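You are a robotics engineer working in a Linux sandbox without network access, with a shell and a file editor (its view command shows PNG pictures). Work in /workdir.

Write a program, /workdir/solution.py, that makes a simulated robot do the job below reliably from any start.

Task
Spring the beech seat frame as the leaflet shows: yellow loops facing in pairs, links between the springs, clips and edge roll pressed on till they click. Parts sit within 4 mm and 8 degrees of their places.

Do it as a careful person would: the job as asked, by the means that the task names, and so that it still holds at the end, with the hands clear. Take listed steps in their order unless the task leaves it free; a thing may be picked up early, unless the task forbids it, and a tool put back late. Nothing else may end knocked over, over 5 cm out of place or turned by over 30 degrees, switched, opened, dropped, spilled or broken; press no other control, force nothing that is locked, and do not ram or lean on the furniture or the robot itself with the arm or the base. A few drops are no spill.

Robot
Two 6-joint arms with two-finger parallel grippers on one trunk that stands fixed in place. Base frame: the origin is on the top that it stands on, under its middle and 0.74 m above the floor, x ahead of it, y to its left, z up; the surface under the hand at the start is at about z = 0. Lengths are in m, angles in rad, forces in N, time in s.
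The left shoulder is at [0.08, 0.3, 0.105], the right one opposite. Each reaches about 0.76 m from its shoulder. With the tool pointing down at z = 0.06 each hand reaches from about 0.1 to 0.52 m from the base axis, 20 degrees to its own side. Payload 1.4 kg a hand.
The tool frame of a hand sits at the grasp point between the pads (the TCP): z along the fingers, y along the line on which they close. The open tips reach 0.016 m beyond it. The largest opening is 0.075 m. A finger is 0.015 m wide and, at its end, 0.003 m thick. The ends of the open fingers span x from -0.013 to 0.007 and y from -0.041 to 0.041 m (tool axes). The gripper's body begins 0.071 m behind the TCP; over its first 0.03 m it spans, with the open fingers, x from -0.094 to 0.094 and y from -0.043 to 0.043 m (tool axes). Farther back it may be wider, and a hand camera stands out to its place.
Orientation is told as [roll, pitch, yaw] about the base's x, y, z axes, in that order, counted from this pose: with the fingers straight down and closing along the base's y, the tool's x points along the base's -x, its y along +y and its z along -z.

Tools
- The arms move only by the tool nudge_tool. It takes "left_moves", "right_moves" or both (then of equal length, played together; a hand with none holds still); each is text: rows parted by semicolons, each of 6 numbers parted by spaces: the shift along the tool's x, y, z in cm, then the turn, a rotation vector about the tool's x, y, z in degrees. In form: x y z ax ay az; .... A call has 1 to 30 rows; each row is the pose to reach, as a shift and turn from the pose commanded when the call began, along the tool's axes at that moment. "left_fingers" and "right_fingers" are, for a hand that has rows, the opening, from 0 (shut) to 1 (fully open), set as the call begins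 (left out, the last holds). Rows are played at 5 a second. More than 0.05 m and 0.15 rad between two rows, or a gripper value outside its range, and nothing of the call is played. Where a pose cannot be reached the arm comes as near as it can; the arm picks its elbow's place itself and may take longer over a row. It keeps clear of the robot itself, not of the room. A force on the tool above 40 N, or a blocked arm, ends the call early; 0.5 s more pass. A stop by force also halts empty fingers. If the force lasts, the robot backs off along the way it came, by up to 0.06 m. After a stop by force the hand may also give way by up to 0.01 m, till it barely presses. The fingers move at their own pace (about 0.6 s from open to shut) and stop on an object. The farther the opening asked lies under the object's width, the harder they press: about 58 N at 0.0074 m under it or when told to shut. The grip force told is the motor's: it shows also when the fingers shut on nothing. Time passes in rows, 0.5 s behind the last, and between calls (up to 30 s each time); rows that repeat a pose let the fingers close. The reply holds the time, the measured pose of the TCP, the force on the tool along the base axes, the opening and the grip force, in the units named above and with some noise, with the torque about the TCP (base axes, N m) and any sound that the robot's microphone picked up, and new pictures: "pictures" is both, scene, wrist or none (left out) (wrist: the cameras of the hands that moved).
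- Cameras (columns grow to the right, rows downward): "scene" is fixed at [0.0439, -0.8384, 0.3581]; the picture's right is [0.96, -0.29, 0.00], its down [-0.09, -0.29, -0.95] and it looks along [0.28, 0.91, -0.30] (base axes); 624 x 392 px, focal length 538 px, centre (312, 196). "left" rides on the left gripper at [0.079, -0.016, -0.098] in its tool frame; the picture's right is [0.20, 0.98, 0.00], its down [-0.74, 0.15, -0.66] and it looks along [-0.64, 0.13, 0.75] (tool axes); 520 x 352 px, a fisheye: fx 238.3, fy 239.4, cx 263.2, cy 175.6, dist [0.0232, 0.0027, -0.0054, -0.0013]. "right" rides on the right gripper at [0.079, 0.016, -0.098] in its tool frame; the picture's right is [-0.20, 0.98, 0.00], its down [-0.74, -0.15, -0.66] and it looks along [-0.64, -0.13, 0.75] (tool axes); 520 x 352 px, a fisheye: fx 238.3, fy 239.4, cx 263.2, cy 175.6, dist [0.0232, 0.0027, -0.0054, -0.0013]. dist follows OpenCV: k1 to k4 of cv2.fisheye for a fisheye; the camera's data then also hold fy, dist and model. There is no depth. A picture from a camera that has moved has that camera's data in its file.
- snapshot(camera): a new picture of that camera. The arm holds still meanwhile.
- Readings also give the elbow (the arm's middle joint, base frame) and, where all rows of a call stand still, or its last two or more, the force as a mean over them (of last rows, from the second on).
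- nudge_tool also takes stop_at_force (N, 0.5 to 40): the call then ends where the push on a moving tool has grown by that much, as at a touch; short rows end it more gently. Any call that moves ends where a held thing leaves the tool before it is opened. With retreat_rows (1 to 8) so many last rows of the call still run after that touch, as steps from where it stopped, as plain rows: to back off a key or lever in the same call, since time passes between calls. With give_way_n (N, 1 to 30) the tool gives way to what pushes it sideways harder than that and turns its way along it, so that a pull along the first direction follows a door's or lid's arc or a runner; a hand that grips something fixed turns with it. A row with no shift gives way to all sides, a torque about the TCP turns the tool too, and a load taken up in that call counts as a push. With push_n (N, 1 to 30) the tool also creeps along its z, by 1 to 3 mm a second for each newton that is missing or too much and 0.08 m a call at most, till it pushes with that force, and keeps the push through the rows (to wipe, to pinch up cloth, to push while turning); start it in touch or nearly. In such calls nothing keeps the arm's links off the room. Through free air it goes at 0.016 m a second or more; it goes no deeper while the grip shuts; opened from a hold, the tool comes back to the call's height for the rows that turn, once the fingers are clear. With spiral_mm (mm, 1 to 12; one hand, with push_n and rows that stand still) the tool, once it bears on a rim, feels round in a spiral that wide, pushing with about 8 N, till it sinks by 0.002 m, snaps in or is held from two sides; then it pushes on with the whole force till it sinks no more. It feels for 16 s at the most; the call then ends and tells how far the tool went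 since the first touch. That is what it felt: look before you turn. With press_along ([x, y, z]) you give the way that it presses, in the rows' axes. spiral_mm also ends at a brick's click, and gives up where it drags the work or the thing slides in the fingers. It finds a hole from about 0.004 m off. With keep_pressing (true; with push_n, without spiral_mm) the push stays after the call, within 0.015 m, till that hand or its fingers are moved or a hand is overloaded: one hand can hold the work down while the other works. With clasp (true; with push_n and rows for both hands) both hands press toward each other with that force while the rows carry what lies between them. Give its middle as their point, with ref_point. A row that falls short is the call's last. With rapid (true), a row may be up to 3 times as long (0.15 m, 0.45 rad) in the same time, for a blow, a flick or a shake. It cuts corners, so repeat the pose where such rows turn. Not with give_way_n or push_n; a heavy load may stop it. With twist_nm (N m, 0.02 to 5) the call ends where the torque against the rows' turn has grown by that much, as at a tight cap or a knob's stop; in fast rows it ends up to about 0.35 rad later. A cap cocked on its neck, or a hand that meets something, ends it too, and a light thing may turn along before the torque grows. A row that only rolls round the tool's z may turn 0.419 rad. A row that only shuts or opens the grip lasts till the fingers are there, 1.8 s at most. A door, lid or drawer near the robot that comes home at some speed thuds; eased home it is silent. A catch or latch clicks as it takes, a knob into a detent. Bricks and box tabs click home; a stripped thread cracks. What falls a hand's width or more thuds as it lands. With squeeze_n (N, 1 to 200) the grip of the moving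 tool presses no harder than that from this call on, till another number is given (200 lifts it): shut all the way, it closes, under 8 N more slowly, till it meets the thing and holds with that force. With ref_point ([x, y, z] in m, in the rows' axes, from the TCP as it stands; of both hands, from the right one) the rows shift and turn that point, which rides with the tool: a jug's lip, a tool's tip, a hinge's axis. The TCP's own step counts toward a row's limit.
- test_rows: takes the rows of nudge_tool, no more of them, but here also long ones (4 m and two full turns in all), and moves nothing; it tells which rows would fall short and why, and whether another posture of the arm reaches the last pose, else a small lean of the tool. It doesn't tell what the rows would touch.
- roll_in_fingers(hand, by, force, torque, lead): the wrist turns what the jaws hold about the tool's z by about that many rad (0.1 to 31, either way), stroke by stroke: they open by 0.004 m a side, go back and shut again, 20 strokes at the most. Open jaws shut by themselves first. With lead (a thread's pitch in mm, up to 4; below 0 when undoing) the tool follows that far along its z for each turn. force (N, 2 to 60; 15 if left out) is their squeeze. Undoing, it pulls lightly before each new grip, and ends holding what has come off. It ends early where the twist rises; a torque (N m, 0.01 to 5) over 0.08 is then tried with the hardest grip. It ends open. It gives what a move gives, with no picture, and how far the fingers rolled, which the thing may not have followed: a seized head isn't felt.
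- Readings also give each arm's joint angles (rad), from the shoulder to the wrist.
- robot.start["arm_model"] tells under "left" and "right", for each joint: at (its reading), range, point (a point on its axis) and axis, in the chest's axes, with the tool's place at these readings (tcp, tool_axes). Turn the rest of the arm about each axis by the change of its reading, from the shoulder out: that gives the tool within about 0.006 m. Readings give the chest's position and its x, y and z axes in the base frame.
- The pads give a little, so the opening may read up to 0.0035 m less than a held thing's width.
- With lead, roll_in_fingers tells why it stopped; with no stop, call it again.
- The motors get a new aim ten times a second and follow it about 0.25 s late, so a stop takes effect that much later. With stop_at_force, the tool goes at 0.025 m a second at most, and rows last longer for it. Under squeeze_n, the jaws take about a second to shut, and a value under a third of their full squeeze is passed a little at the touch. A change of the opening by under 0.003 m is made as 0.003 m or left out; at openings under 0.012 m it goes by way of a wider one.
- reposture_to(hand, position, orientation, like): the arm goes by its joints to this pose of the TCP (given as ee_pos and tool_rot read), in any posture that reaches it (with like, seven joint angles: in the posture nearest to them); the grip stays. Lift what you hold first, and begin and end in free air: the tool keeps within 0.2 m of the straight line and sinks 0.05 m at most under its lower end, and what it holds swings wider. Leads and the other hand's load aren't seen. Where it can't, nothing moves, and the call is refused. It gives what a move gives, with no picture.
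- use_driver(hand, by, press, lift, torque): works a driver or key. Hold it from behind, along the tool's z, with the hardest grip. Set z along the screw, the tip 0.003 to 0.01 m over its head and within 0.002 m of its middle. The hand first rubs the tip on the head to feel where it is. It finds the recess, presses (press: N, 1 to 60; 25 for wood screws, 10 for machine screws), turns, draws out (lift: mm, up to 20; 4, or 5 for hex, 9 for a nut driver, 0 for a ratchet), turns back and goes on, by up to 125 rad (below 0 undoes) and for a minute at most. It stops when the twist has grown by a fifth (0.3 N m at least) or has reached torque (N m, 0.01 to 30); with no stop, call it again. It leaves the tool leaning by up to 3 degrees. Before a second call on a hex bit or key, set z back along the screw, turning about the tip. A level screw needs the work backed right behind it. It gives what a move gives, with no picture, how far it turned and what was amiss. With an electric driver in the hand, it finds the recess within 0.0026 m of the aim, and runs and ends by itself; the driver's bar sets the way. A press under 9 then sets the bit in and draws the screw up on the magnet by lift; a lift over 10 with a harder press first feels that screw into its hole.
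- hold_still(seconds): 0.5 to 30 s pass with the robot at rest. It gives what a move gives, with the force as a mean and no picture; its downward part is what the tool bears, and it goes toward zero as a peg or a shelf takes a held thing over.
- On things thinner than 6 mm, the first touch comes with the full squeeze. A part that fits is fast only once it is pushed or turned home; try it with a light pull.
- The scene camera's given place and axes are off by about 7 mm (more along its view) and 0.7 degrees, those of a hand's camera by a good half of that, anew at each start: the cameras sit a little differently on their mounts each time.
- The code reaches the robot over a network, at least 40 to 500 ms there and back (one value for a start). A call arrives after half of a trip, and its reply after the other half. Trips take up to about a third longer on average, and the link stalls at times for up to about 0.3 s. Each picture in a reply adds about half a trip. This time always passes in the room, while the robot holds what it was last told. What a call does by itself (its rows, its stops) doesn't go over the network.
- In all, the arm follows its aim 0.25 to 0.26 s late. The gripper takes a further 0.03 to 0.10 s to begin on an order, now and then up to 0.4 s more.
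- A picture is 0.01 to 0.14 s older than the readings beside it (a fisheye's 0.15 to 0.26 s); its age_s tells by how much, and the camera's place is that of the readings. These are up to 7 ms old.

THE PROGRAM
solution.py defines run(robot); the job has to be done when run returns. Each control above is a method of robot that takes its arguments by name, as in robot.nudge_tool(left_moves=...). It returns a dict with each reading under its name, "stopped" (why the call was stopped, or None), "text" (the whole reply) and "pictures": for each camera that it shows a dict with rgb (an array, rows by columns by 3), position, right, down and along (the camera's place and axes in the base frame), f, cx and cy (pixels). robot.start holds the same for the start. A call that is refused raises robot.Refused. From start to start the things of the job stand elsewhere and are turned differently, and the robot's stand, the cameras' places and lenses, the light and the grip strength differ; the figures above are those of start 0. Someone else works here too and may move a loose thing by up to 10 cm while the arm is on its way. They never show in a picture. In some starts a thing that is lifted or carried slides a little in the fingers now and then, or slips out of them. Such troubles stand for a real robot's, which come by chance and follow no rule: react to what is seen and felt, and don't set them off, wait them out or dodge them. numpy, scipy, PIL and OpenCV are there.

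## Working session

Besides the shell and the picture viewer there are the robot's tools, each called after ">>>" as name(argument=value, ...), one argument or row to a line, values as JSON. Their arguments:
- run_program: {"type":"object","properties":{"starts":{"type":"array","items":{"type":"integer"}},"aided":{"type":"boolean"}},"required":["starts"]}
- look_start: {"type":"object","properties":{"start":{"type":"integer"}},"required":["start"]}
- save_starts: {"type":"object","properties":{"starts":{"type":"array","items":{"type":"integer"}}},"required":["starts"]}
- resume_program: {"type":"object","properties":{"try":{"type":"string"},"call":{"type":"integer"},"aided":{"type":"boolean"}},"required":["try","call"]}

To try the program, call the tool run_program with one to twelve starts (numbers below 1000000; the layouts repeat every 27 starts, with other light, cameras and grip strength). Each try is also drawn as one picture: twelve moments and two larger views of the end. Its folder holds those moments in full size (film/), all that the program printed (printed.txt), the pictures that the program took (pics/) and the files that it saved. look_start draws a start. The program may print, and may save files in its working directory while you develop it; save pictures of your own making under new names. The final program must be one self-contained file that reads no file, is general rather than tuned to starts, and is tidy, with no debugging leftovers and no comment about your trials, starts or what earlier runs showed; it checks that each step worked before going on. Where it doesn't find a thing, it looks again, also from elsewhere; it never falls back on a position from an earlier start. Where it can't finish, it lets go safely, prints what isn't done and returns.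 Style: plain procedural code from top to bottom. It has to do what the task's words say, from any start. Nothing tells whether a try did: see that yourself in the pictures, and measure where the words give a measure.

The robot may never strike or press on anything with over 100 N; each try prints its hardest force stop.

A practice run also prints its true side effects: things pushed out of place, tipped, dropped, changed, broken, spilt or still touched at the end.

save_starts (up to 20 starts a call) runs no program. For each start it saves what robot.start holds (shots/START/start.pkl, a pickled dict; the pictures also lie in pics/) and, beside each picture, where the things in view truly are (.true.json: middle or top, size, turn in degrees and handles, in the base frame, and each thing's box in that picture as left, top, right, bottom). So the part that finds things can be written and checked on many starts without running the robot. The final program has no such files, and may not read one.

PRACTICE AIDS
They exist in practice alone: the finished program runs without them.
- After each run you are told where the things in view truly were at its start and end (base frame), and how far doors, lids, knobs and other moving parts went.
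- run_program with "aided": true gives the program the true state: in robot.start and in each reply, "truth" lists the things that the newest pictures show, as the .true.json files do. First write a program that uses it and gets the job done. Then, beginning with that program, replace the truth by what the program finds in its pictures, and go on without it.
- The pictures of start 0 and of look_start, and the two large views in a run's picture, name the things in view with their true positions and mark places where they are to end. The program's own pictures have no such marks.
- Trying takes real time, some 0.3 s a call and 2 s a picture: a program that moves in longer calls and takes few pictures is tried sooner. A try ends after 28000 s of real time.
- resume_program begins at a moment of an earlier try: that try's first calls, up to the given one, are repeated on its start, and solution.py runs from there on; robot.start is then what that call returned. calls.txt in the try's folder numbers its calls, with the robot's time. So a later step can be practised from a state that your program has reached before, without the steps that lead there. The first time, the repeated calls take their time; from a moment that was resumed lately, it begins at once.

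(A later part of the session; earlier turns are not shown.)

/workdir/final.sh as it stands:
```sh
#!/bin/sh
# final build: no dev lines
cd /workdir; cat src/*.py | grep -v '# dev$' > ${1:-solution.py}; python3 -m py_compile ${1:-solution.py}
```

```bash
cd /workdir && sed -n 941,1400p tmp/final.py
```

```text
    view = aim(dict(make_view(picture, None), side=side, q=arm['q']))
    view['blind'] = blind_spot(view, view['tool'], arm['width'])
    return view


# ---------------------------------------------------------------- finding things

# A part has a shape and a pose on what it rests on: the table, the board, the frame, or the 'left' or 'right' hand.
PARTS = []
WORLD = dict(board=None, unknown=np.zeros(MAP_POINTS.shape[:2]))
LYING = (0.005, 0.005, 0.002, 0.006, 0.006, 0.06)


def base_pose(rest):
    return tool_now(rest) if rest in SIDES else frame_pose() if rest == 'frame' else WORLD['board'] if rest == 'board' else np.eye(4)


def where(part):
    return base_pose(part['rest']) @ part['pose']


def parts_of(shape):
    return [part for part in PARTS if part['shape'] is shape]


def loose(shape):
    return [part for part in parts_of(shape) if part['rest'] == 'table']


def unseated(shape):
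    return [part for part in parts_of(shape) if 'seat' not in part]


def held_by(side):
    return next((part for part in PARTS if part['rest'] == side), None)


def add_part(shape, pose, rest, sure=False, fallen=False):
    grasps = grasps_of(shape)
    PARTS.append(dict(shape=shape, pose=pose, rest=rest, sure=sure, fallen=fallen, grasps=grasps, shunned=np.zeros((2, len(grasps)))))
    return PARTS[-1]


def forget(part):
    PARTS[:] = [other for other in PARTS if other is not part]


def things(*left_out):
    """Shapes and poses of the parts."""
    return [(part['shape'], where(part)) for part in PARTS if not any(part is other for other in left_out)]


def neighbours(part):
    """The parts of the same kind on the frame, whose outlines may run into this one's in a picture."""
    return [(other['shape'], where(other)) for other in parts_of(part['shape']) if other is not part and other['rest'] == 'frame']


def fixtures():
    return [(FRAME, frame_pose())] + [(BOARD, WORLD['board'])] * (WORLD['board'] is not None)


def heights_without(*parts):
    return relief(fixtures() + things(*parts))


def level(pose):
    return flat(*pose[:2, 3], yaw_of(pose))


def lying_like(pose, former):
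    """The place and heading of one pose with the height and attitude of another."""
    return level(pose) @ inv(level(former)) @ former


def apart(a, b):
    return length(a[:2, 3] - b[:2, 3])


def find_mount(side, picture):
    """Where the camera sits on the hand, from the open fingers in its picture."""
    nominal = inv(read_pose(SESSION['reply'], side)) @ camera_pose(picture)
    view = make_view(picture, nominal)
    view['blind'] = blank(view)
    view['blind'][245:] = 1
    found = fit([view], finger_shape(ARMS[side]['width']), np.eye(4), [0.004] * 6, reaches=(16, *WIDE), about=nominal)
    ARMS[side].update(nominal=nominal, mount=inv(found['pose']) @ nominal)


def fit_frame(view, guess, reaches=WIDE):
    return fit([view], FRAME, guess, [0.012] * 3 + [0.04] * 3, things(), reaches, about=view['camera'])


def worth(found):
    return found['seen'] * found['share'] ** 2


def hunt_frame(view):
    """Fits of the frame wherever this view shows something like it, either way round."""
    matches = [best_match(view, FRAME, spot) for spot in spots(view, FRAME)]
    return [fit_frame(view, pose @ flip) for pose, score in matches if score > 0.15 for flip in (np.eye(4), flat(0, -0.02, np.pi))]


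def sight_frame(view):
    """The frame's pose as this view shows it, or None. The arm's errors are learnt from it as well."""
    found = max((fit_frame(aim(view), frame_pose(), reaches) for reaches in (NARROW, WIDE)), key=worth)
    if found['share'] < 0.8:
        others = [other for other in hunt_frame(view) if abs(wrap(yaw_of(other['pose']) - BELIEF['mean'][-1])) < 1.0]
        found = max([found] + others, key=worth)
    if found['share'] < 0.63 or found['seen'] < 40:
        return None
    if not learn(view, found):
        if found['seen'] < 120 or found['share'] < 0.7:
            return None
        doubt_frame(0.05, 0.2)
        if not learn(view, found):
            doubt_arm(view['side'])
            if not learn(view, found):
                return None
    return fit([aim(view)], FRAME, frame_pose(), [0.0007] * 3 + [0.003] * 3, things(), NARROW, about=view['camera'])['pose']


def in_front(view, pose):
    """The frame, if it may hide some of a thing at this pose."""
    return [(FRAME, frame_pose())] * int(apart(view['camera'], frame_pose()) < apart(pose, frame_pose()))


def sightings(view, shape):
    """Fits of all things of a shape that lie on the table beside the frame in this view, the best first."""
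    finds = []
    for spot in spots(view, shape):
        pose, score = best_match(view, shape, spot)
        if score > 0.45 and np.any(np.abs((inv(frame_pose()) @ pose)[:2, 3] + (0, 0.01)) > (0.16, 0.15)):
            found = fit([view], shape, pose, LYING, in_front(view, pose), NARROW)
            finds += [dict(found, merit=score * found['share'], view=view)] * int(found['share'] > 0.55)
    finds.sort(key=lambda found: -found['merit'])
    return [found for k, found in enumerate(finds) if all(apart(found['pose'], better['pose']) > 0.022 for better in finds[:k])]


def nearest_alike(shape, pose, former):
    return min(alike(shape, pose), key=lambda pose: abs(yaw_of(inv(former) @ pose)))


def note_parts(views, shape):
    """Match the loose parts of a shape in these views with the known ones, or add them; True once all are known.

    A part's place counts as sure once it has been seen from close by.
    """
    matched = []
    for found in sorted([found for view in views for found in sightings(view, shape)], key=lambda found: -found['merit']):
        pose, camera = level(found['pose']), found['view']['camera']
        near = [part for part in loose(shape) if apart(part['pose'], pose) < 0.045 and (id(part), id(camera)) not in matched]
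        if not near and len(parts_of(shape)) < shape['count']:
            near = [add_part(shape, pose, 'table')]
        if near:
            part = min(near, key=lambda part: apart(part['pose'], pose))
            matched.append((id(part), id(camera)))
            if len(views) == 1 and not part['fallen'] and apart(camera, pose) < 1.6 * camera[2, 3] and found['share'] > 0.7:
                part.update(pose=nearest_alike(shape, pose, part['pose']), sure=True)
    return len(parts_of(shape)) == shape['count']


def place_board(views):
    """Note where these views show the board with the clips; False where they don't."""
    finds = [found for view in views for found in sightings(view, BOARD)]
    if finds:
        pose = level(max(finds, key=lambda found: found['merit'])['pose'])
        for slot in SLOTS if WORLD['board'] is None else ():
            add_part(CLIP, slot, 'board')
        WORLD['board'] = nearest_alike(BOARD, pose, pose if WORLD['board'] is None else WORLD['board'])
    return bool(finds)


def bulk(shape):
    """What is sure to show of a shape; a clip's pins may be sunk in holes."""
    return dict(CLIP, pieces=CLIP['pieces'][:1]) if shape is CLIP else shape


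def track(view, shape, guess):
    """The pose of a thing on the table where this view shows it near a guess, else None."""
    spread = (0.0007, *LYING[1:]) if shape is ROLL else LYING
    found = max((fit([view], shape, guess, spread, (), reaches, level(guess)) for reaches in (WIDE[1:], WIDEST)), key=worth)
    return found['pose'] if found['share'] > (0.45 if found['seen'] > 220 else 0.6) and found['seen'] > 25 else None


def sight_base(rest, view):
    """The pose of the frame or of the board as a view shows it, or None."""
    if rest == 'frame':
        return sight_frame(view)
    bodies = [(apply(clip['pose'], CLIP['pieces'][0]), 'white') for clip in PARTS if clip['rest'] == 'board']
    pose = track(view, dict(BOARD, details=bodies), WORLD['board'])
    WORLD['board'] = WORLD['board'] if pose is None else level(pose)
    return pose


def without_known(view, shape):
    return dict(view, blind=1 - clear_pixels(view, [thing for thing in things() if thing[0] is shape]))


def fallen_poses(views, shape):
    """For patches of a shape's colour that are no known part, each way it might lie there: its score and pose, the best first."""
    ground, finds = heights_without(*PARTS), []
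    for view, lying, top in product(views, shape['lies'], (0, BOARD_TOP, FRAME_TOP)):
        for spot in patches(view, shape['colour'], top + lying['middle'], 0.0002) if top >= lying['sunk'] else ():
            if length(spot - view['camera'][:2, 3]) < 0.3 and np.abs(height_under(ground, ring(*spot, 0, 0.006)) - top).min() < 0.001:
                pose = max((flat(*spot, yaw, top) for yaw in np.arange(24) * np.pi / 12), key=lambda pose: overlap(view, lying, pose))
                fits = [fit([other], lying, pose, (*LYING[:5], 0.15), reaches=WIDE[2:]) for other in views]
                finds.append((likeness(views, lying, fits), shift(z=top) @ level(max(fits, key=worth)['pose']) @ lying['lie']))
    return sorted(finds, key=lambda find: -find[0])


def note_fallen(view, shape):
    """Where this view hints at a part that has fallen, look at it from two sides and note how it lies; True once all are known."""
    for hinted, hint in fallen_poses([without_known(view, shape)], shape)[:1]:
        if hinted > 0.45:
            views = [without_known(view, shape) for view in islice(look_around(level(hint) @ turn(2, RANDOM.uniform(-0.5, 0.5))), 2)]
            for score, pose in fallen_poses(views, shape)[:1]:
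                leaning = hunt(views, shape, pose, (0.008, 2))
                if max(score, leaning[0] - 0.1) > 0.62:
                    add_part(shape, pose if score > leaning[0] - 0.1 else leaning[1], 'table', True, True)
    return len(parts_of(shape)) >= shape['count']


def refit(part, view, base):
    """The pose of a part on the frame or on the board, which this view shows at the pose 'base'; None where it isn't seen."""
    shape, on_board = part['shape'], part['rest'] == 'board'
    spread = [0.0005] * 3 + [0.01] * 3 if on_board else [0.003, 0.003, 0.002] + [0.03] * 3
    found = fit([view], bulk(shape), base @ part['pose'], spread, neighbours(part), NARROW)
    if found['share'] < 0.45:
        if shape is CLIP:
            if 'seat' not in part and found['expected'] > 20:
                part.update(pose=where(part), rest='table', sure=False, fallen=True)
            return None
        found = fit([view], shape, base @ part['pose'], [0.006] * 3 + [0.15] * 3, neighbours(part), (20, 16, *WIDE))
        if found['share'] < 0.65 or found['seen'] < 30:
            return None
    if not on_board:
        part['pose'] = inv(base) @ found['pose']
    return found['pose']


def has_tumbled(view, shape, pose):
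    """Whether what is taken for an upright link at this pose looks more like one on its side or its back."""
    fits = [(lying, fit([view], lying, level(pose) @ turn(2, yaw), LYING, reaches=WIDE[1:]))
            for lying in shape['lies'] for yaw in (0, np.pi)]
    scores = [found['share'] + overlap(view, lying, found['pose']) for lying, found in fits]
    return max(scores[2:]) > max(*scores[:2], 1.2) + 0.08


def relocate(part, view):
    """A resting part's pose as a close view shows it. Where it doesn't, None; a frame or board that has gone is then searched for."""
    if part['rest'] == 'table':
        pose = track(view, bulk(part['shape']) if part['pose'][2, 2] > 0.7 else part['shape'], part['pose'])
        if part['shape'] is LINK and not part['fallen'] and has_tumbled(view, LINK, part['pose'] if pose is None else pose):
            part['fallen'], pose = True, None
        part.update(sure=pose is not None, pose=part['pose'] if pose is None else lying_like(pose, part['pose']))
        return pose
    base = sight_base(part['rest'], view)
    if base is None:
        find_base(part['rest'])
        return None
    return refit(part, view, base)


def shows_bare(view, shape, pose):
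    """Whether a view shows nothing but the table where a shape is to be set down."""
    pixels = project(view, apply(pose, footprint(shape, 0.01) * (1, 1, 0)))[None]
    clear = sample(clear_pixels(view, fixtures() + things()), pixels)
    return np.sum(clear * (1 - sample(view['colours']['table'], pixels))) < 0.12 * (clear.sum() + 10)


def vantage(side, point, roll):
    """A tool pose from which the camera has a point well in view."""
    yaw = np.arctan2(*(point - BASE[side][:2])[::-1]) + roll
    polar = to_polar(side, flat(*point, yaw, CARRY) @ shift(-0.09) @ TOOL_DOWN)
    return from_polar(side, np.r_[polar[0], np.clip(polar[1], 0.2, 0.4), polar[2:5], np.clip(polar[5], -1.8, 1.8)])


def look_around(pose):
    """Views of a place from two sides, then of the rest of the table, nearest places first."""
    grid = [flat(x, y, 0) for x in (0.25, 0.5) for y in np.linspace(-0.6, 0.6, 7)]
    for k, place in enumerate([pose, pose @ turn(2, np.pi / 2)] + sorted(grid, key=lambda place: apart(place, pose))):
        side = SIDES[int(place[1, 3] < 0)]
        heading = np.arctan2(*(place[:2, 3] - BASE[side][:2])[::-1])
        tool = vantage(side, place[:2, 3], wrap(yaw_of(place) + np.pi / 2 - heading, np.pi) if k < 2 else 0)
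        if k == 0 or clearance(WORLD['unknown'], tool, np.r_[HAND, finger_points(0.075)]) > 0:
            take_turn(side)
            travel(side, tool, True, opening=None if held_by(side) else 0.075)
            yield look(side)


def search(shape, near, fallen=False):
    """Look for missing parts of a shape until all are found. Clips and links that have fallen may lie any way up."""
    for view in look_around(level(near)):
        if note_fallen(view, shape) if shape is CLIP or shape is LINK and fallen else note_parts([view], shape):
            return


def find_base(rest):
    """Look for the frame or the board until a view shows it: that view and its pose there, or None."""
    for view in look_around(frame_pose() if base_pose(rest) is None else base_pose(rest)):
        base = None if base_pose(rest) is None else sight_base(rest, view)
        if base is None and rest == 'board' and place_board([view]):
            base = sight_base(rest, view)
        if base is not None:
            return view, base
    return None


def make_sure(shape):
    """Look from close by at those loose parts of a shape whose places aren't sure; one that isn't there is searched for.

    One that still doesn't look right where it has been found again may have tumbled.
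    """
    searched = False
    for _ in range(2 * shape['count']):
        part = next((part for part in loose(shape) if not part['sure']), None)
        if part is None:
            return
        for view in () if part['fallen'] else islice(look_around(part['pose']), 2):
            note_parts([view], shape)
            if part['sure']:
                break
        else:
            forget(part)
            search(shape, part['pose'], part['fallen'] or searched)
            searched = True


def take_stock():
    """Look again at the board and at all loose parts, as one of them may have been moved."""
    find_base('board')
    for shape in (SPRING, LINK, ROLL):
        for part in loose(shape):
            part['sure'] = False
        make_sure(shape)


def survey():
    """Views of the whole table from high up, taken by the two hands in turn."""
    tour = [(55, -90), (0, -90), (-45, -90), (-40, 0), (30, 0)]
    views = []
    for k in range(len(tour)):
        for side, first in zip(SIDES, (0, 2)):
            heading, roll = -MIRROR[side] * np.radians(tour[(first + k) % len(tour)])
            radius, height, lean = (0.25, 0.43, 0.38) if roll else (0.17, 0.37, 0)
            wrist = flat(*BASE[side][:2], heading) @ shift(radius, 0, height) @ turn(1, -0.38) @ turn(2, roll) @ turn(1, lean)
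            travel(side, wrist @ TOOL_DOWN @ shift(*WRIST_TO_TCP), opening=0.075)
            views.append(look(side))
    return views


def calibrate(views):
    """Find the frame and learn both arms' errors from it; the views gain some close ones. False where there is no frame."""
    finds, more = [found for view in views for found in hunt_frame(view)], look_around(shift(0.35))
    while not any(found['share'] > 0.7 and found['seen'] > 150 for found in finds):
        view = next(more, None)
        if view is None:
            return False
        views.append(view)
        finds = hunt_frame(view)
    pose = max(finds, key=worth)['pose']
    BELIEF['mean'][-3:] = *pose[:2, 3], yaw_of(pose)
    for view in views:
        sight_frame(view)
    for side in SIDES:
        take_turn(side)
        for roll in (-1.3, 0, 1.3):
            travel(side, vantage(side, frame_pose()[:2, 3], roll))
            views.append(look(side))
            sight_frame(views[-1])
    return True


def map_obstacles(views):
    """Take whatever the views show to be neither bare table nor a known thing for an obstacle, the higher the wider it is.

    A margin round the robot's columns counts as one, too.
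    """
    bare = np.max([overhead(view, 'table', 0) for view in views], axis=0) > 0
    known = cv2.dilate(heights_without(), np.ones((15, 15), np.uint8)) > 0
    depth = CELL * (cv2.distanceTransform((~(bare | known)).astype(np.uint8), cv2.DIST_L2, 3) - 2)
    columns = np.any([length(MAP_POINTS - BASE[side][:2]) < 0.075 for side in SIDES], axis=0)
    WORLD['unknown'] = np.clip(1.7 * depth, 0.17 * columns, 0.6)


def get_bearings():
    """Note the frame, the parts and what else rises from the table; False where the frame or the board isn't to be found."""
    views = survey()
    map_obstacles(views)
    if not calibrate(views):
        return False
    views = [aim(view) for view in views]
    for shape in (SPRING, LINK, ROLL):
        note_parts(views, shape)
    place_board(views)
    map_obstacles(views)
    return WORLD['board'] is not None or find_base('board') is not None


# ---------------------------------------------------------------- handling one part

PAD = shift(0, 0, 0.009)
OVER_ALL = 0.064
FEELERS = (0, 0, 0, 0, 0.002, -0.002, 0.0045, -0.0045, 0.007, -0.007)
PRESSES = (22, 29, 35, 41)


def holds(side, grasp):
    return -0.0045 < ARMS[side]['width'] - grasp['width'] < 0.002


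def check_hold(part, view, sunk=False):
    """Bring the held part's pose in the hand up to date, also where it has slid. A clip's pins don't show once they have sunk."""
    shape, tool = bulk(part['shape']) if sunk else part['shape'], view['tool']
    tilt, guess = 0.05 if shape is SPRING else 0.008, tool @ part['gripped']
    firm = fit([view], shape, guess, (0.0015, 0.0005, 0.0007, tilt, 0.02, 0.008), neighbours(part), NARROW, tool @ PAD)
    slid = fit([view], shape, guess, (0.004, 0.0007, 0.004, 2 * tilt, 0.1, 0.015), neighbours(part), (16, *WIDE), tool @ PAD)
    if slid['share'] > max(firm['share'] + 0.2, 0.55) and slid['seen'] > firm['seen'] + 14:
        part['pose'] = part['gripped'] = inv(tool) @ slid['pose']
    elif firm['share'] > 0.4:
        part['pose'] = inv(tool) @ firm['pose']


def let_go(side, grasp):
    set_fingers(side, opening_for(grasp['width'], 0.009))
    lift(side)
    ARMS[side]['adrift'] = True


def shortfall(side, goal):
    """The shift and turn by which the pads have missed a goal."""
    return to_vector(inv(tool_now(side) @ PAD) @ goal @ PAD)


def shut_on(part, side, grasp, goal):
    """Shut the fingers at a goal on a part, and note how it sits between them; False where they don't hold it."""
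    gripped = PAD @ from_vector(shortfall(side, goal) * (1, 0, 1, 0, 1, 0)) @ inv(PAD) @ inv(grasp['tool'])
    set_fingers(side, 0)
    if holds(side, grasp):
        part.update(rest=side, pose=gripped, gripped=gripped)
    return part['rest'] == side


def grip(part, side, grasp, skew=shift()):
    """Take hold of a part, which turns square between the fingers where they come askew; False where it isn't to be had that way."""
    planned, approach, width = where(part), skew @ grasp['tool'], grasp['width'] + 0.025 * length(to_vector(skew)[3:])
    roomy = clearance(heights_without(part), planned @ approach, finger_points(opening_for(width))) > 0.001
    hover, opening = shift(z=HOVER) @ planned @ approach, opening_for(width) if roomy else opening_for(width, TIGHT)
    if not travel(side, hover, True, opening=opening):
        return False
    learn_sag(side, hover)
    pose = relocate(part, look(side))
    if pose is None or apart(pose, planned) > 0.012 or abs(wrap(yaw_of(pose) - yaw_of(planned))) > 0.2:
        return False
    goal = pose @ approach
    if abs(shortfall(side, goal)[1]) > 0.0025:
        slide(side, shift(z=HOVER) @ goal)
    if slide(side, shift(z=0.02) @ goal, goal, step=0.005) and length(shortfall(side, goal)[:3]) <= 0.006:
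        if shut_on(part, side, grasp, goal):
            return True
```

```bash
cd /workdir && sed -n 1401,1880p tmp/final.py
```

```text
        set_fingers(side, opening)
    lift(side)
    return False


def misfit(shape, pose, target):
    """How far the part's ends stand from their places: sideways, and in height."""
    points = np.concatenate(solids(shape))
    ends = points[np.r_[points[:, :2].argmin(0), points[:, :2].argmax(0)]] * 0.7
    gaps = apply(pose, ends) - apply(target, ends)
    return length(gaps[:, :2]).max(), np.abs(gaps[:, 2]).max()


def in_seat(part, seat, slack=0.003):
    return min(max(misfit(part['shape'], part['pose'], pose)) for pose in alike(part['shape'], seat)) < slack


def centre(part, goal, lead):
    """Bring a held part, which has some play in its seat, to the middle of it by aiming off by the miss."""
    side = part['rest']
    for _ in range(4):
        miss = (goal - where(part))[:3, 3]
        if length(miss[:2]) < 0.0011 and miss[2] > -0.0012:
            break
        lead = np.clip(lead + 0.7 * miss[:2], -0.005, 0.005)
        if not slide(side, shift(*lead, -0.0005) @ goal @ inv(part['pose']), step=0.003):
            return False
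    return True


def insert(part, grasp, rest, seat):
    """Lower the held part into a seat on the frame or the board. Where it catches on the rim, aim off by the miss and feel for it."""
    shape, side = part['shape'], part['rest']
    entry, lowest = shape['entry'], np.concatenate(solids(shape))[:, 2].min()
    feelers, hovering = list(FEELERS if shape is ROLL else FEELERS[:6]), None
    for attempt in range(len(feelers) + 4):
        target = base_pose(rest) @ seat
        if hovering is None or apart(target, hovering) > 0.015:
            hovering, aimed, lead = target, None, np.zeros(2)
            hover = shift(z=OVER_ALL - target[2, 3] - lowest) @ target @ inv(part['pose'])
            if attempt and effort([target], [grasp], heights_without(part))[SIDES.index(side)].min() > NEVER:
                return False
            if not travel(side, hover, True):
                return False
            learn_sag(side, hover)
        if not holds(side, grasp):
            return False
        view = look(side)
        base = sight_base(rest, view)
        if base is None:
            hovering = None
            if not find_base(rest):
                return False
            take_turn(side)
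            continue
        target = base @ seat
        check_hold(part, view, where(part)[2, 3] < target[2, 3] + entry - 0.002)
        depth = target[2, 3] + entry - where(part)[2, 3]
        if aimed is not None:
            goal = min((target, aimed @ target), key=lambda pose: misfit(shape, where(part), pose)[0])
            if depth > min(0.004, 0.62 * entry) and misfit(shape, where(part), goal)[0] < max(0.0035, depth - 0.0025):
                miss = (goal - where(part))[:2, 3]
                home = shift(*np.clip(miss, -0.003, 0.003) - miss) @ goal @ inv(part['pose'])
                return slide(side, home, step=0.003) if shape['clicks'] else centre(part, target, lead)
            lead = np.clip(lead + 0.6 * (aimed @ target - where(part))[:2, 3], -0.004, 0.004)
        if not feelers:
            break
        if apart(target, hovering) <= 0.015:
            aimed = shift(*feelers.pop(0) * unit(view['tool'][:3, 0] * (1, 1, 0)))
            goal = shift(*lead) @ aimed @ target @ inv(part['pose'])
            rise = [shift(z=depth + 0.004) @ tool_now(side)] * int(depth > -0.003)
            slide(side, *rise, shift(z=entry + 0.004) @ goal, shift(z=max(entry - 0.008, -0.001)) @ goal, step=0.003)
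    lift(side)
    return False


def press(side, clicks):
    """Push the held part straight down, ever harder until more than so many clicks have been heard, then ease off."""
    arm, force = ARMS[side], 0
    start, lead = arm['command'], pushing(side, arm['q'], (tool_now(side) @ PAD)[:3, 3])
    for harder in PRESSES:
        if SESSION['clicks'] > clicks:
            break
        if not play(side, start + np.outer([*np.arange(harder, force, -4)[::-1], harder, harder], lead)):
            return anchor(side)
        force = harder
    play(side, np.linspace(arm['command'], arm['q'] - arm['sag'] + 2.5 * lead, 4)[1:])


def release(part, grasp, rest):
    """Leave the held part on the frame, the board or the table."""
    side = part['rest']
    part.update(rest=rest, pose=inv(base_pose(rest)) @ where(part))
    let_go(side, grasp)
    if rest == 'frame':
        doubt_frame(0.0007, 0.004)


def lay_down(part, grasp, place):
    """Set the held part down on the table; False where the place is no longer free."""
    side = part['rest']
    if not travel(side, shift(z=0.04) @ place @ inv(part['pose'])) or not holds(side, grasp):
        return False
    view = look(side)
    check_hold(part, view)
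    if not shows_bare(view, part['shape'], level(place)):
        take_stock()
        take_turn(side)
        return False
    slide(side, shift(z=-0.002) @ place @ inv(part['pose']), step=0.005)
    if holds(side, grasp):
        release(part, grasp, 'table')
        part.update(pose=lying_like(part['pose'], place), sure=True, fallen=part['fallen'] or part['shape'] is CLIP)
    return part['rest'] == 'table'


def stops_for(part, heights, on_table=False):
    """Where a part can wait for another grasp: a clip in a free seat or slot for choice, anything else on the table."""
    if on_table or part['shape'] is not CLIP:
        return [('table', pose) for pose in free_places(part['shape'], heights)]
    places = [('frame', seat) for shape, seats in STEPS if shape is CLIP for seat in seats] + [('board', slot) for slot in SLOTS]
    taken = [where(clip) for clip in parts_of(CLIP) if clip is not part or part['rest'] != 'table']
    return [(rest, pose) for rest, place in places for pose in alike(CLIP, place)
            if all(apart(other, base_pose(rest) @ place) > 0.035 for other in taken)]


def set_down(part, grasp, rest, pose):
    if rest == 'table':
        return lay_down(part, grasp, pose)
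    if insert(part, grasp, rest, pose):
        release(part, grasp, rest)
    return part['rest'] == rest


def put_aside(part, grasp):
    """Get a part out of the hand that couldn't be brought where it should go. One that has slipped out is searched for."""
    side, heights = part['rest'], heights_without(part)
    for stops in filter(None, (stops_for(part, heights, on_table) for on_table in (False, True))):
        costs = effort([base_pose(rest) @ pose for rest, pose in stops], [grasp], heights)[SIDES.index(side), :, 0]
        for k in np.argsort(costs)[:2]:
            if holds(side, grasp) and costs[k] < NEVER and set_down(part, grasp, *stops[k]):
                return
    last = where(part)
    if holds(side, grasp):
        slide(side, shift(z=-clearance(heights, last, footprint(part['shape'], 0))) @ tool_now(side), step=0.005)
    forget(part)
    let_go(side, grasp)
    search(part['shape'], last, True)


# ---------------------------------------------------------------- parts that have tumbled or lie out of reach

STAND_OFF = shift(z=-0.07)


def end_grasps(shape):
    """Ways to hold a clip or link by its ends, from all round."""
    place, width, _ = shape['grips'][1]
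    place = shift(z=-0.002) @ middle_of(shape) @ place
    return [dict(tool=place @ turn(1, lean) @ turn(2, half) @ TOOL_DOWN @ shift(-0.0014, 0, -0.013), width=width, penalty=0)
            for half in (0, np.pi) for lean in np.radians(np.arange(5, 360, 10))]


def middle_grasps(shape):
    """Ways to hold a clip or link across its middle when it lies on its side or its back."""
    return [dict(grasp, tool=flip @ inv(lying['lie']) @ grasp['tool'])
            for lying in shape['lies'][1:3] for grasp in grasps_of(lying) for flip in alike(shape, shift())]


def top_grasps(shape):
    """Ways to take a clip or link from between the other hand's fingers."""
    top, width = shift(z=shape['pieces'][0][:, 2].max() + 0.003), shape['grips'][0][1]
    return [dict(tool=top @ turn(2, half) @ turn(1, lean) @ TOOL_DOWN @ shift(0.0035, 0, -0.0053), width=width, penalty=9 * lean ** 2)
            for half in (0, np.pi) for lean in np.radians(np.arange(-20, 21, 10))]


def meeting(part, grasp):
    """How well, from 0 to 1, the other hand can take the held part with this grasp and see it from above, and at which pose."""
    giver, taker, heights = part['rest'], opposite(part['rest']), np.maximum(heights_without(part), WORLD['unknown'])
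    best = shift(0.28, 0, 0.28)[None]
    for spread in ((0.04, 2), (0.02, 0.3), (0.015, 0.12)):
        poses = np.resize(best, (9000, 4, 4)) @ from_vectors(np.repeat(spread, 3) * RANDOM.normal(size=(9000, 6)))
        merits = [np.ones(len(poses)), -(poses @ grasp['tool'] @ ARMS[taker]['mount'])[:, 2, 2] / 0.7]
        for side, tools in ((giver, poses @ inv(part['pose'])), (taker, poses @ grasp['tool'])):
            spare = np.minimum(margin(side, tools), margin(side, tools @ STAND_OFF))
            merits += [spare / 0.3, 2 * MIRROR[side] * tools[:, 1, 2], clearance(heights, tools, HAND) / 0.1]
        merits = np.min(merits, axis=0)
        best = poses[np.argsort(-merits)[:30]]
    return merits.max(), best[0]


def turn_to(side, goal, **options):
    """Go to a pose by the joints, high up in free air."""
    return follow(side, list(np.linspace(ARMS[side]['q'], joints_for(side, goal), 9)[1:]), 0, **options)


def take_over(part, grasp):
    """Close in on a part that the other hand holds out, and shut the fingers on it; False where that fails."""
    side, pose = opposite(part['rest']), where(part)
    if not turn_to(side, pose @ grasp['tool'] @ STAND_OFF):
        return False
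    for gap, spread in ((0.025, (0.008, 0.05)), (0, (0.003, 0.05))):
        score, pose = hunt([look(side)], part['shape']['top'], pose, spread)
        if score < 0.5 or not slide(side, pose @ grasp['tool'] @ shift(z=-gap), step=0.005):
            return False
    return shut_on(part, side, grasp, pose @ grasp['tool'])


def hand_over(part, given, tops, costs):
    """Pass the held part to the other hand, which has these grasps to choose from; the grasp with which it is then held."""
    giver, taker, meetings = part['rest'], opposite(part['rest']), [meeting(part, grasp) for grasp in tops]
    best = np.argmin(costs - [10 * merit for merit, _ in meetings])
    raised = {side: from_polar(side, (0, 0.28, 0.22, 0, -0.35, 0)) for side in SIDES}
    travel(giver, raised[giver])
    travel(taker, raised[taker], opening=opening_for(tops[best]['width']))
    if turn_to(giver, meetings[best][1] @ inv(part['pose'])) and holds(giver, given):
        take_over(part, tops[best])
    free, grasps = opposite(part['rest']), {giver: given, taker: tops[best]}
    set_fingers(free, opening_for(grasps[free]['width']))
    slide(free, tool_now(free) @ STAND_OFF, step=0.01, fade=(0,))
    for side in (free, part['rest']):
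        turn_to(side, raised[side], fade=(0,))
        ARMS[side]['adrift'] = True
    park(free)
    return grasps[part['rest']]


def set_upright(part):
    """Take a part by its ends, pass it to the other hand, and set it down the right way up; False where it can't be taken.

    One that can't be passed on from where it lies is laid on a better place first.
    """
    shape, pose, heights = part['shape'], where(part), heights_without(part)
    tilt = unit(np.cross(pose[2, :3], (1, 0, 0))) * np.arcsin(pose[2, 0])
    skew = middle_of(shape) @ from_vector((0, 0, 0, *tilt)) @ inv(middle_of(shape))
    lie = inv(level(pose @ skew)) @ pose @ skew
    places = free_places(shape, heights, lie)
    grasps, tops = end_grasps(shape) + middle_grasps(shape), top_grasps(shape)
    onward = effort([base_pose(rest) @ stop for rest, stop in stops_for(part, heights)], tops, heights).min(1)[::-1]
    costs = effort([pose @ skew, *places], grasps, heights) + [6 * (1 + (lie @ grasp['tool'])[2, 2]) for grasp in grasps]
    costs[:, 0] += RANDOM.uniform(0, 0.5, (2, len(grasps)))
    in_the_way = np.array([grasp['tool'][2, 2] < 0.2 or grasp['width'] < 0.03 for grasp in grasps])
    passing = costs + onward.min(1)[:, None, None] + NEVER * in_the_way
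    total = np.concatenate([passing[:, :1], 3 + costs[:, :1] + costs[:, 1:] + passing[:, 1:].min((0, 2))[:, None]], axis=1)
    arm, place, k = np.unravel_index(np.argmin(total), total.shape)
    side, grasp = SIDES[arm], grasps[k]
    if total.min() > NEVER:
        return False
    take_turn(side)
    if grip(part, side, grasp, skew):
        lift(side)
        if place == 0 and holds(side, grasp):
            grasp = hand_over(part, grasp, tops, onward[arm])
        if not (part['rest'] == side and holds(side, grasp) and lay_down(part, grasp, places[total[arm, 1:, k].argmin()])):
            put_aside(part, grasp)
    return True


def pokes():
    """Ways to hold the shut fingers with their tips just over a spot on the table."""
    tools = [turn(2, yaw) @ turn(1, -lean) @ TOOL_DOWN @ shift(z=-0.016)
             for yaw in np.arange(0, 6, 0.5) for lean in np.arange(-0.6, 1, 0.2)]
    return [dict(tool=shift(z=0.005 - apply(tool, finger_points(0))[:, 2].min()) @ tool, width=0, penalty=1 + tool[2, 2])
            for tool in tools]


def shove(part):
    """Push a part that can't be grasped where it lies a little way into easier reach; False where there is no need or no room."""
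    shape, pose, heights = part['shape'], where(part), heights_without(part)
    ways, grasps, corners = ring(0, 0, 0, 1), pokes(), apply(pose, np.concatenate(solids(shape)))
    middle = corners.mean(0) * (1, 1, 0)
    starts = [shift(*middle - way * (np.max((middle - corners) @ way) + 0.02)) for way in ways]
    ends, places = [shift(*middle + 0.05 * way) for way in ways], np.array([shift(*0.06 * way) @ level(pose) for way in ways])
    costs = effort(starts, grasps, heights_without()) + effort([shift(*middle)], grasps, heights) + effort(ends, grasps, heights)
    costs += NEVER * np.c_[clearance(np.maximum(heights, WORLD['unknown']), places, footprint(shape, 0.005) * (1, 1, 0)) < 0]
    costs += [[[60 * abs(apart(end, shift(*BASE[side])) - 0.33) + 5 * cramped(end)] for end in ends] for side in SIDES]
    arm, k, n = np.unravel_index(np.argmin(costs), costs.shape)
    side, tool = SIDES[arm], grasps[n]['tool']
    if costs.min() > NEVER or effort([pose], part['grasps'], heights).min() < NEVER:
        return False
    take_turn(side)
    if travel(side, shift(z=HOVER) @ starts[k] @ tool, True, opening=0):
        slide(side, starts[k] @ tool, ends[k] @ tool, step=0.005, fade=(0,))
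        lift(side)
    part.update(pose=lying_like(places[k], pose), sure=False, fallen='lies' in shape)
    return True


# ---------------------------------------------------------------- the job

SKEWS = (0, -0.2, 0.2, -0.4, 0.4)


def route(part, heights, seat, stops=()):
    """The best way to bring a part to a seat: directly, or else the first leg by way of one of the stops."""
    ends, grasps = [('frame', pose) for pose in alike(part['shape'], seat)], part['grasps']
    places = ends + list(stops)
    skews = np.array(SKEWS if part['shape'] is LINK and part['rest'] == 'table' else SKEWS[:1])
    poses = [where(part) @ turn(2, skew) for skew in skews] + [base_pose(rest) @ pose for rest, pose in places]
    costs = effort(poses, grasps, heights)
    picks, costs = costs[:, :len(skews)], costs[:, len(skews):]
    picks += np.abs(skews)[:, None] * [8 if grasp['width'] < 0.03 else 8 * NEVER for grasp in grasps]
    total = costs + (picks.min(1) + part['shunned'])[:, None]
    onward = (costs[:, len(ends):] + costs[:, :len(ends)].min(1, keepdims=True)).min((0, 2))
    total[:, len(ends):] += 2.5 + (onward + [2 * cramped(pose) * (rest == 'table') for rest, pose in stops])[:, None]
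    arm, place, grasp = np.unravel_index(np.argmin(total), total.shape)
    return dict(cost=total.min(), side=SIDES[arm], grasp=grasps[grasp], place=places[place], direct=place < len(ends),
                skew=turn(2, skews[picks[arm, :, grasp].argmin()]))


def next_move(shape, seats):
    """Which part goes to which of these seats next, and how, or None. One that is on its way comes first, then the most awkward."""
    parts = unseated(shape)
    maps = [heights_without(part) for part in parts]
    ways = [[route(part, heights, seat) for seat in seats] for part, heights in zip(parts, maps)]
    costs = np.reshape([min(way['cost'], 6) - 20 * (seat is part.get('bound') or part['fallen'])
                        for part, row in zip(parts, ways) for way, seat in zip(row, seats)], (len(parts), len(seats)))
    for k, n in sorted(zip(*linear_sum_assignment(costs)), key=lambda pair: (costs[pair] > -10, -costs[pair])):
        way = ways[k][n]
        if way['cost'] > (NEVER if 'bound' in parts[k] else 3):
            way = route(parts[k], maps[k], seats[n], stops_for(parts[k], maps[k]))
        if way['cost'] < NEVER:
            return parts[k], seats[n], way
    return None


def shun(part, side, grasp):
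    """Make a grasp that has failed, and those much like it, less attractive."""
    gaps = [to_vector(inv(grasp['tool']) @ other['tool']) * (15, 15, 15, 1, 1, 1) for other in part['grasps']]
    part['shunned'][SIDES.index(side)] += length(gaps) < 0.3


def hardship(shape, seats, frame):
    """With the frame at this pose, how awkward the worst of these seats is to get at; NEVER where no loose part can be taken."""
    parts, places = loose(shape), [frame @ pose for seat in seats for pose in alike(shape, seat)]
    others = [(part['shape'], frame @ part['pose'] if part['rest'] == 'frame' else where(part))
              for part in PARTS if 'seat' in part or part['shape'] is not shape]
    heights = relief([(FRAME, frame), (BOARD, WORLD['board'])] + others)
    costs = effort(places + [where(part) for part in parts], grasps_of(shape), heights).min((0, 2))
    return costs[:len(places)].reshape(len(seats), -1).min(1).max() + NEVER * (min(costs[len(places):], default=0) > NEVER)


def draw_frame(shape, seats):
    """Where the hands can hardly get at these seats or their parts, draw the frame a little way over the table by a side rail."""
    now, grasps = frame_pose(), grasps_of(FRAME)
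    worst = hardship(shape, seats, now)
    if worst < 5:
        return
    others = relief([(BOARD, WORLD['board'])] + [(part['shape'], where(part)) for part in PARTS if part['rest'] != 'frame'])
    places = [shift(*step) @ now for reach in (0.04, 0.075) for step in ring(0, 0, 0, reach)]
    extras = [3 * hardship(shape, seats, place) + 100 * (apart(place, now) - 0.04)
              if clearance(np.maximum(others, WORLD['unknown']), place, footprint(FRAME, 0)) >= 0 else NEVER for place in places]
    costs = effort(places, grasps, others) + effort([now], grasps, relief([(BOARD, WORLD['board'])] + things())) + np.c_[extras]
    arm, place, grasp = np.unravel_index(np.argmin(costs), costs.shape)
    side, frame = SIDES[arm], dict(shape=FRAME, pose=np.eye(4), rest='frame')
    if costs.min() < min(3 * worst, NEVER):
        take_turn(side)
        if grip(frame, side, grasps[grasp]):
            slide(side, places[place] @ inv(frame['pose']))
            BELIEF['mean'][-3:-1] = where(frame)[:2, 3]
            doubt_frame(0.01, 0.1)
            let_go(side, grasps[grasp])
            find_base('frame')


def advance(part, seat, way):
    """Bring a part into a seat, or a stage nearer to it. A clip or the roll is home only with a click that no pop has undone."""
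    shape, side, grasp, (rest, pose) = part['shape'], way['side'], way['grasp'], way['place']
    take_turn(side)
    if not grip(part, side, grasp, way['skew']):
        if part['shunned'].any() and part['sure']:
            take_stock()
        return shun(part, side, grasp)
    part['bound'] = seat
    lift(side)
    clicks = SESSION['clicks']
    if not (holds(side, grasp) and (insert if way['direct'] else set_down)(part, grasp, rest, pose)):
        shun(part, side, grasp)
        return put_aside(part, grasp)
    if way['direct']:
        if shape['clicks']:
            press(side, clicks)
        release(part, grasp, 'frame')
        if shape['clicks'] and SESSION['clicks'] > clicks:
            part.update(seat=seat, pose=pose)
        elif relocate(part, look(side)) is not None and in_seat(part, seat) and not shape['clicks']:
            part.update(seat=seat)
        else:
            shun(part, side, grasp)


def open_seats(seats):
    return [seat for seat in seats if not any(part.get('seat') is seat for part in PARTS)]


def review(shape, rest):
    """Look over the parts of a shape on the board or on the frame; one that has been knocked out of its seat is to be done again."""
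    parts = [part for part in parts_of(shape) if part['rest'] == rest]
    sight = find_base(rest) if parts else None
    for part in parts if sight else ():
        if refit(part, *sight) is not None and 'seat' in part and not in_seat(part, part['seat'], 0.004):
            del part['seat']


def click_missing():
    return SESSION['clicks'] < sum('seat' in part and part['shape']['clicks'] for part in PARTS)


def fill(shape, seats):
    """Do one step of the leaflet; False where it can't be finished."""
    if not open_seats(seats):
        return True
    if shape is CLIP:
        review(CLIP, 'board')
    stuck = 0
    for attempt in range(2 * len(seats) + 10):
        if not open_seats(seats) or stuck == 3:
            break
        if (attempt == 0 or stuck) and len(parts_of(shape)) < shape['count']:
            search(shape, where(unseated(shape)[0]) if unseated(shape) else frame_pose(), stuck == 2)
        for part in loose(shape):
            part['sure'] &= shape is not ROLL and not stuck
        make_sure(shape)
        if any(set_upright(part) for part in loose(shape) if part['pose'][2, 2] < (0.95 if stuck else 0.6)):
            continue
        if attempt == 0 or stuck:
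            draw_frame(shape, open_seats(seats))
        move = next_move(shape, open_seats(seats))
        stuck = 0 if move else stuck + 1
        if move:
            advance(*move)
        elif stuck == 2 and any(shove(part) for part in loose(shape)):
            stuck = 1
    return not open_seats(seats)


def renew_clips():
    """While a pop has been heard that no click has made up for, pull the clips out and press them in again, one by one."""
    for clip in parts_of(CLIP):
        if click_missing() and 'seat' in clip:
            fill(CLIP, [clip.pop('seat')])


def follow_leaflet():
    """Do the steps in turn. After each, look its parts over and mend what has come undone before going on."""
    for count, (shape, seats) in enumerate(STEPS, 1):
        if not fill(shape, seats):
            return
        if shape is not CLIP:
            review(SPRING if shape is SPRING else LINK, 'frame')
        renew_clips()
        if not all(fill(*step) for step in STEPS[:count]):
            return


def report():
    for shape, seats in STEPS:
        for seat in open_seats(seats):
            print(f"Not done: the {shape['name']} at x = {seat[0, 3]:.3f}, y = {seat[1, 3]:.3f} on the frame.")
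    if click_missing():
        print('Not done: a clip or the edge roll was heard to come loose and has not clicked in again.')


def run(robot):
    SESSION['robot'] = robot
    note(robot.start)
    for side in SIDES:
        find_mount(side, robot.start['pictures'][side])
        anchor(side)
    if get_bearings():
        follow_leaflet()
    for side in SIDES:
        park(side)
    report()
```

```bash
cd /workdir && ./final.sh && cp solution.py tmp/final_v17.py && grep -n -i -E "dev|debug|open\(|pickle|truth" solution.py
```

```text
(no output)
```

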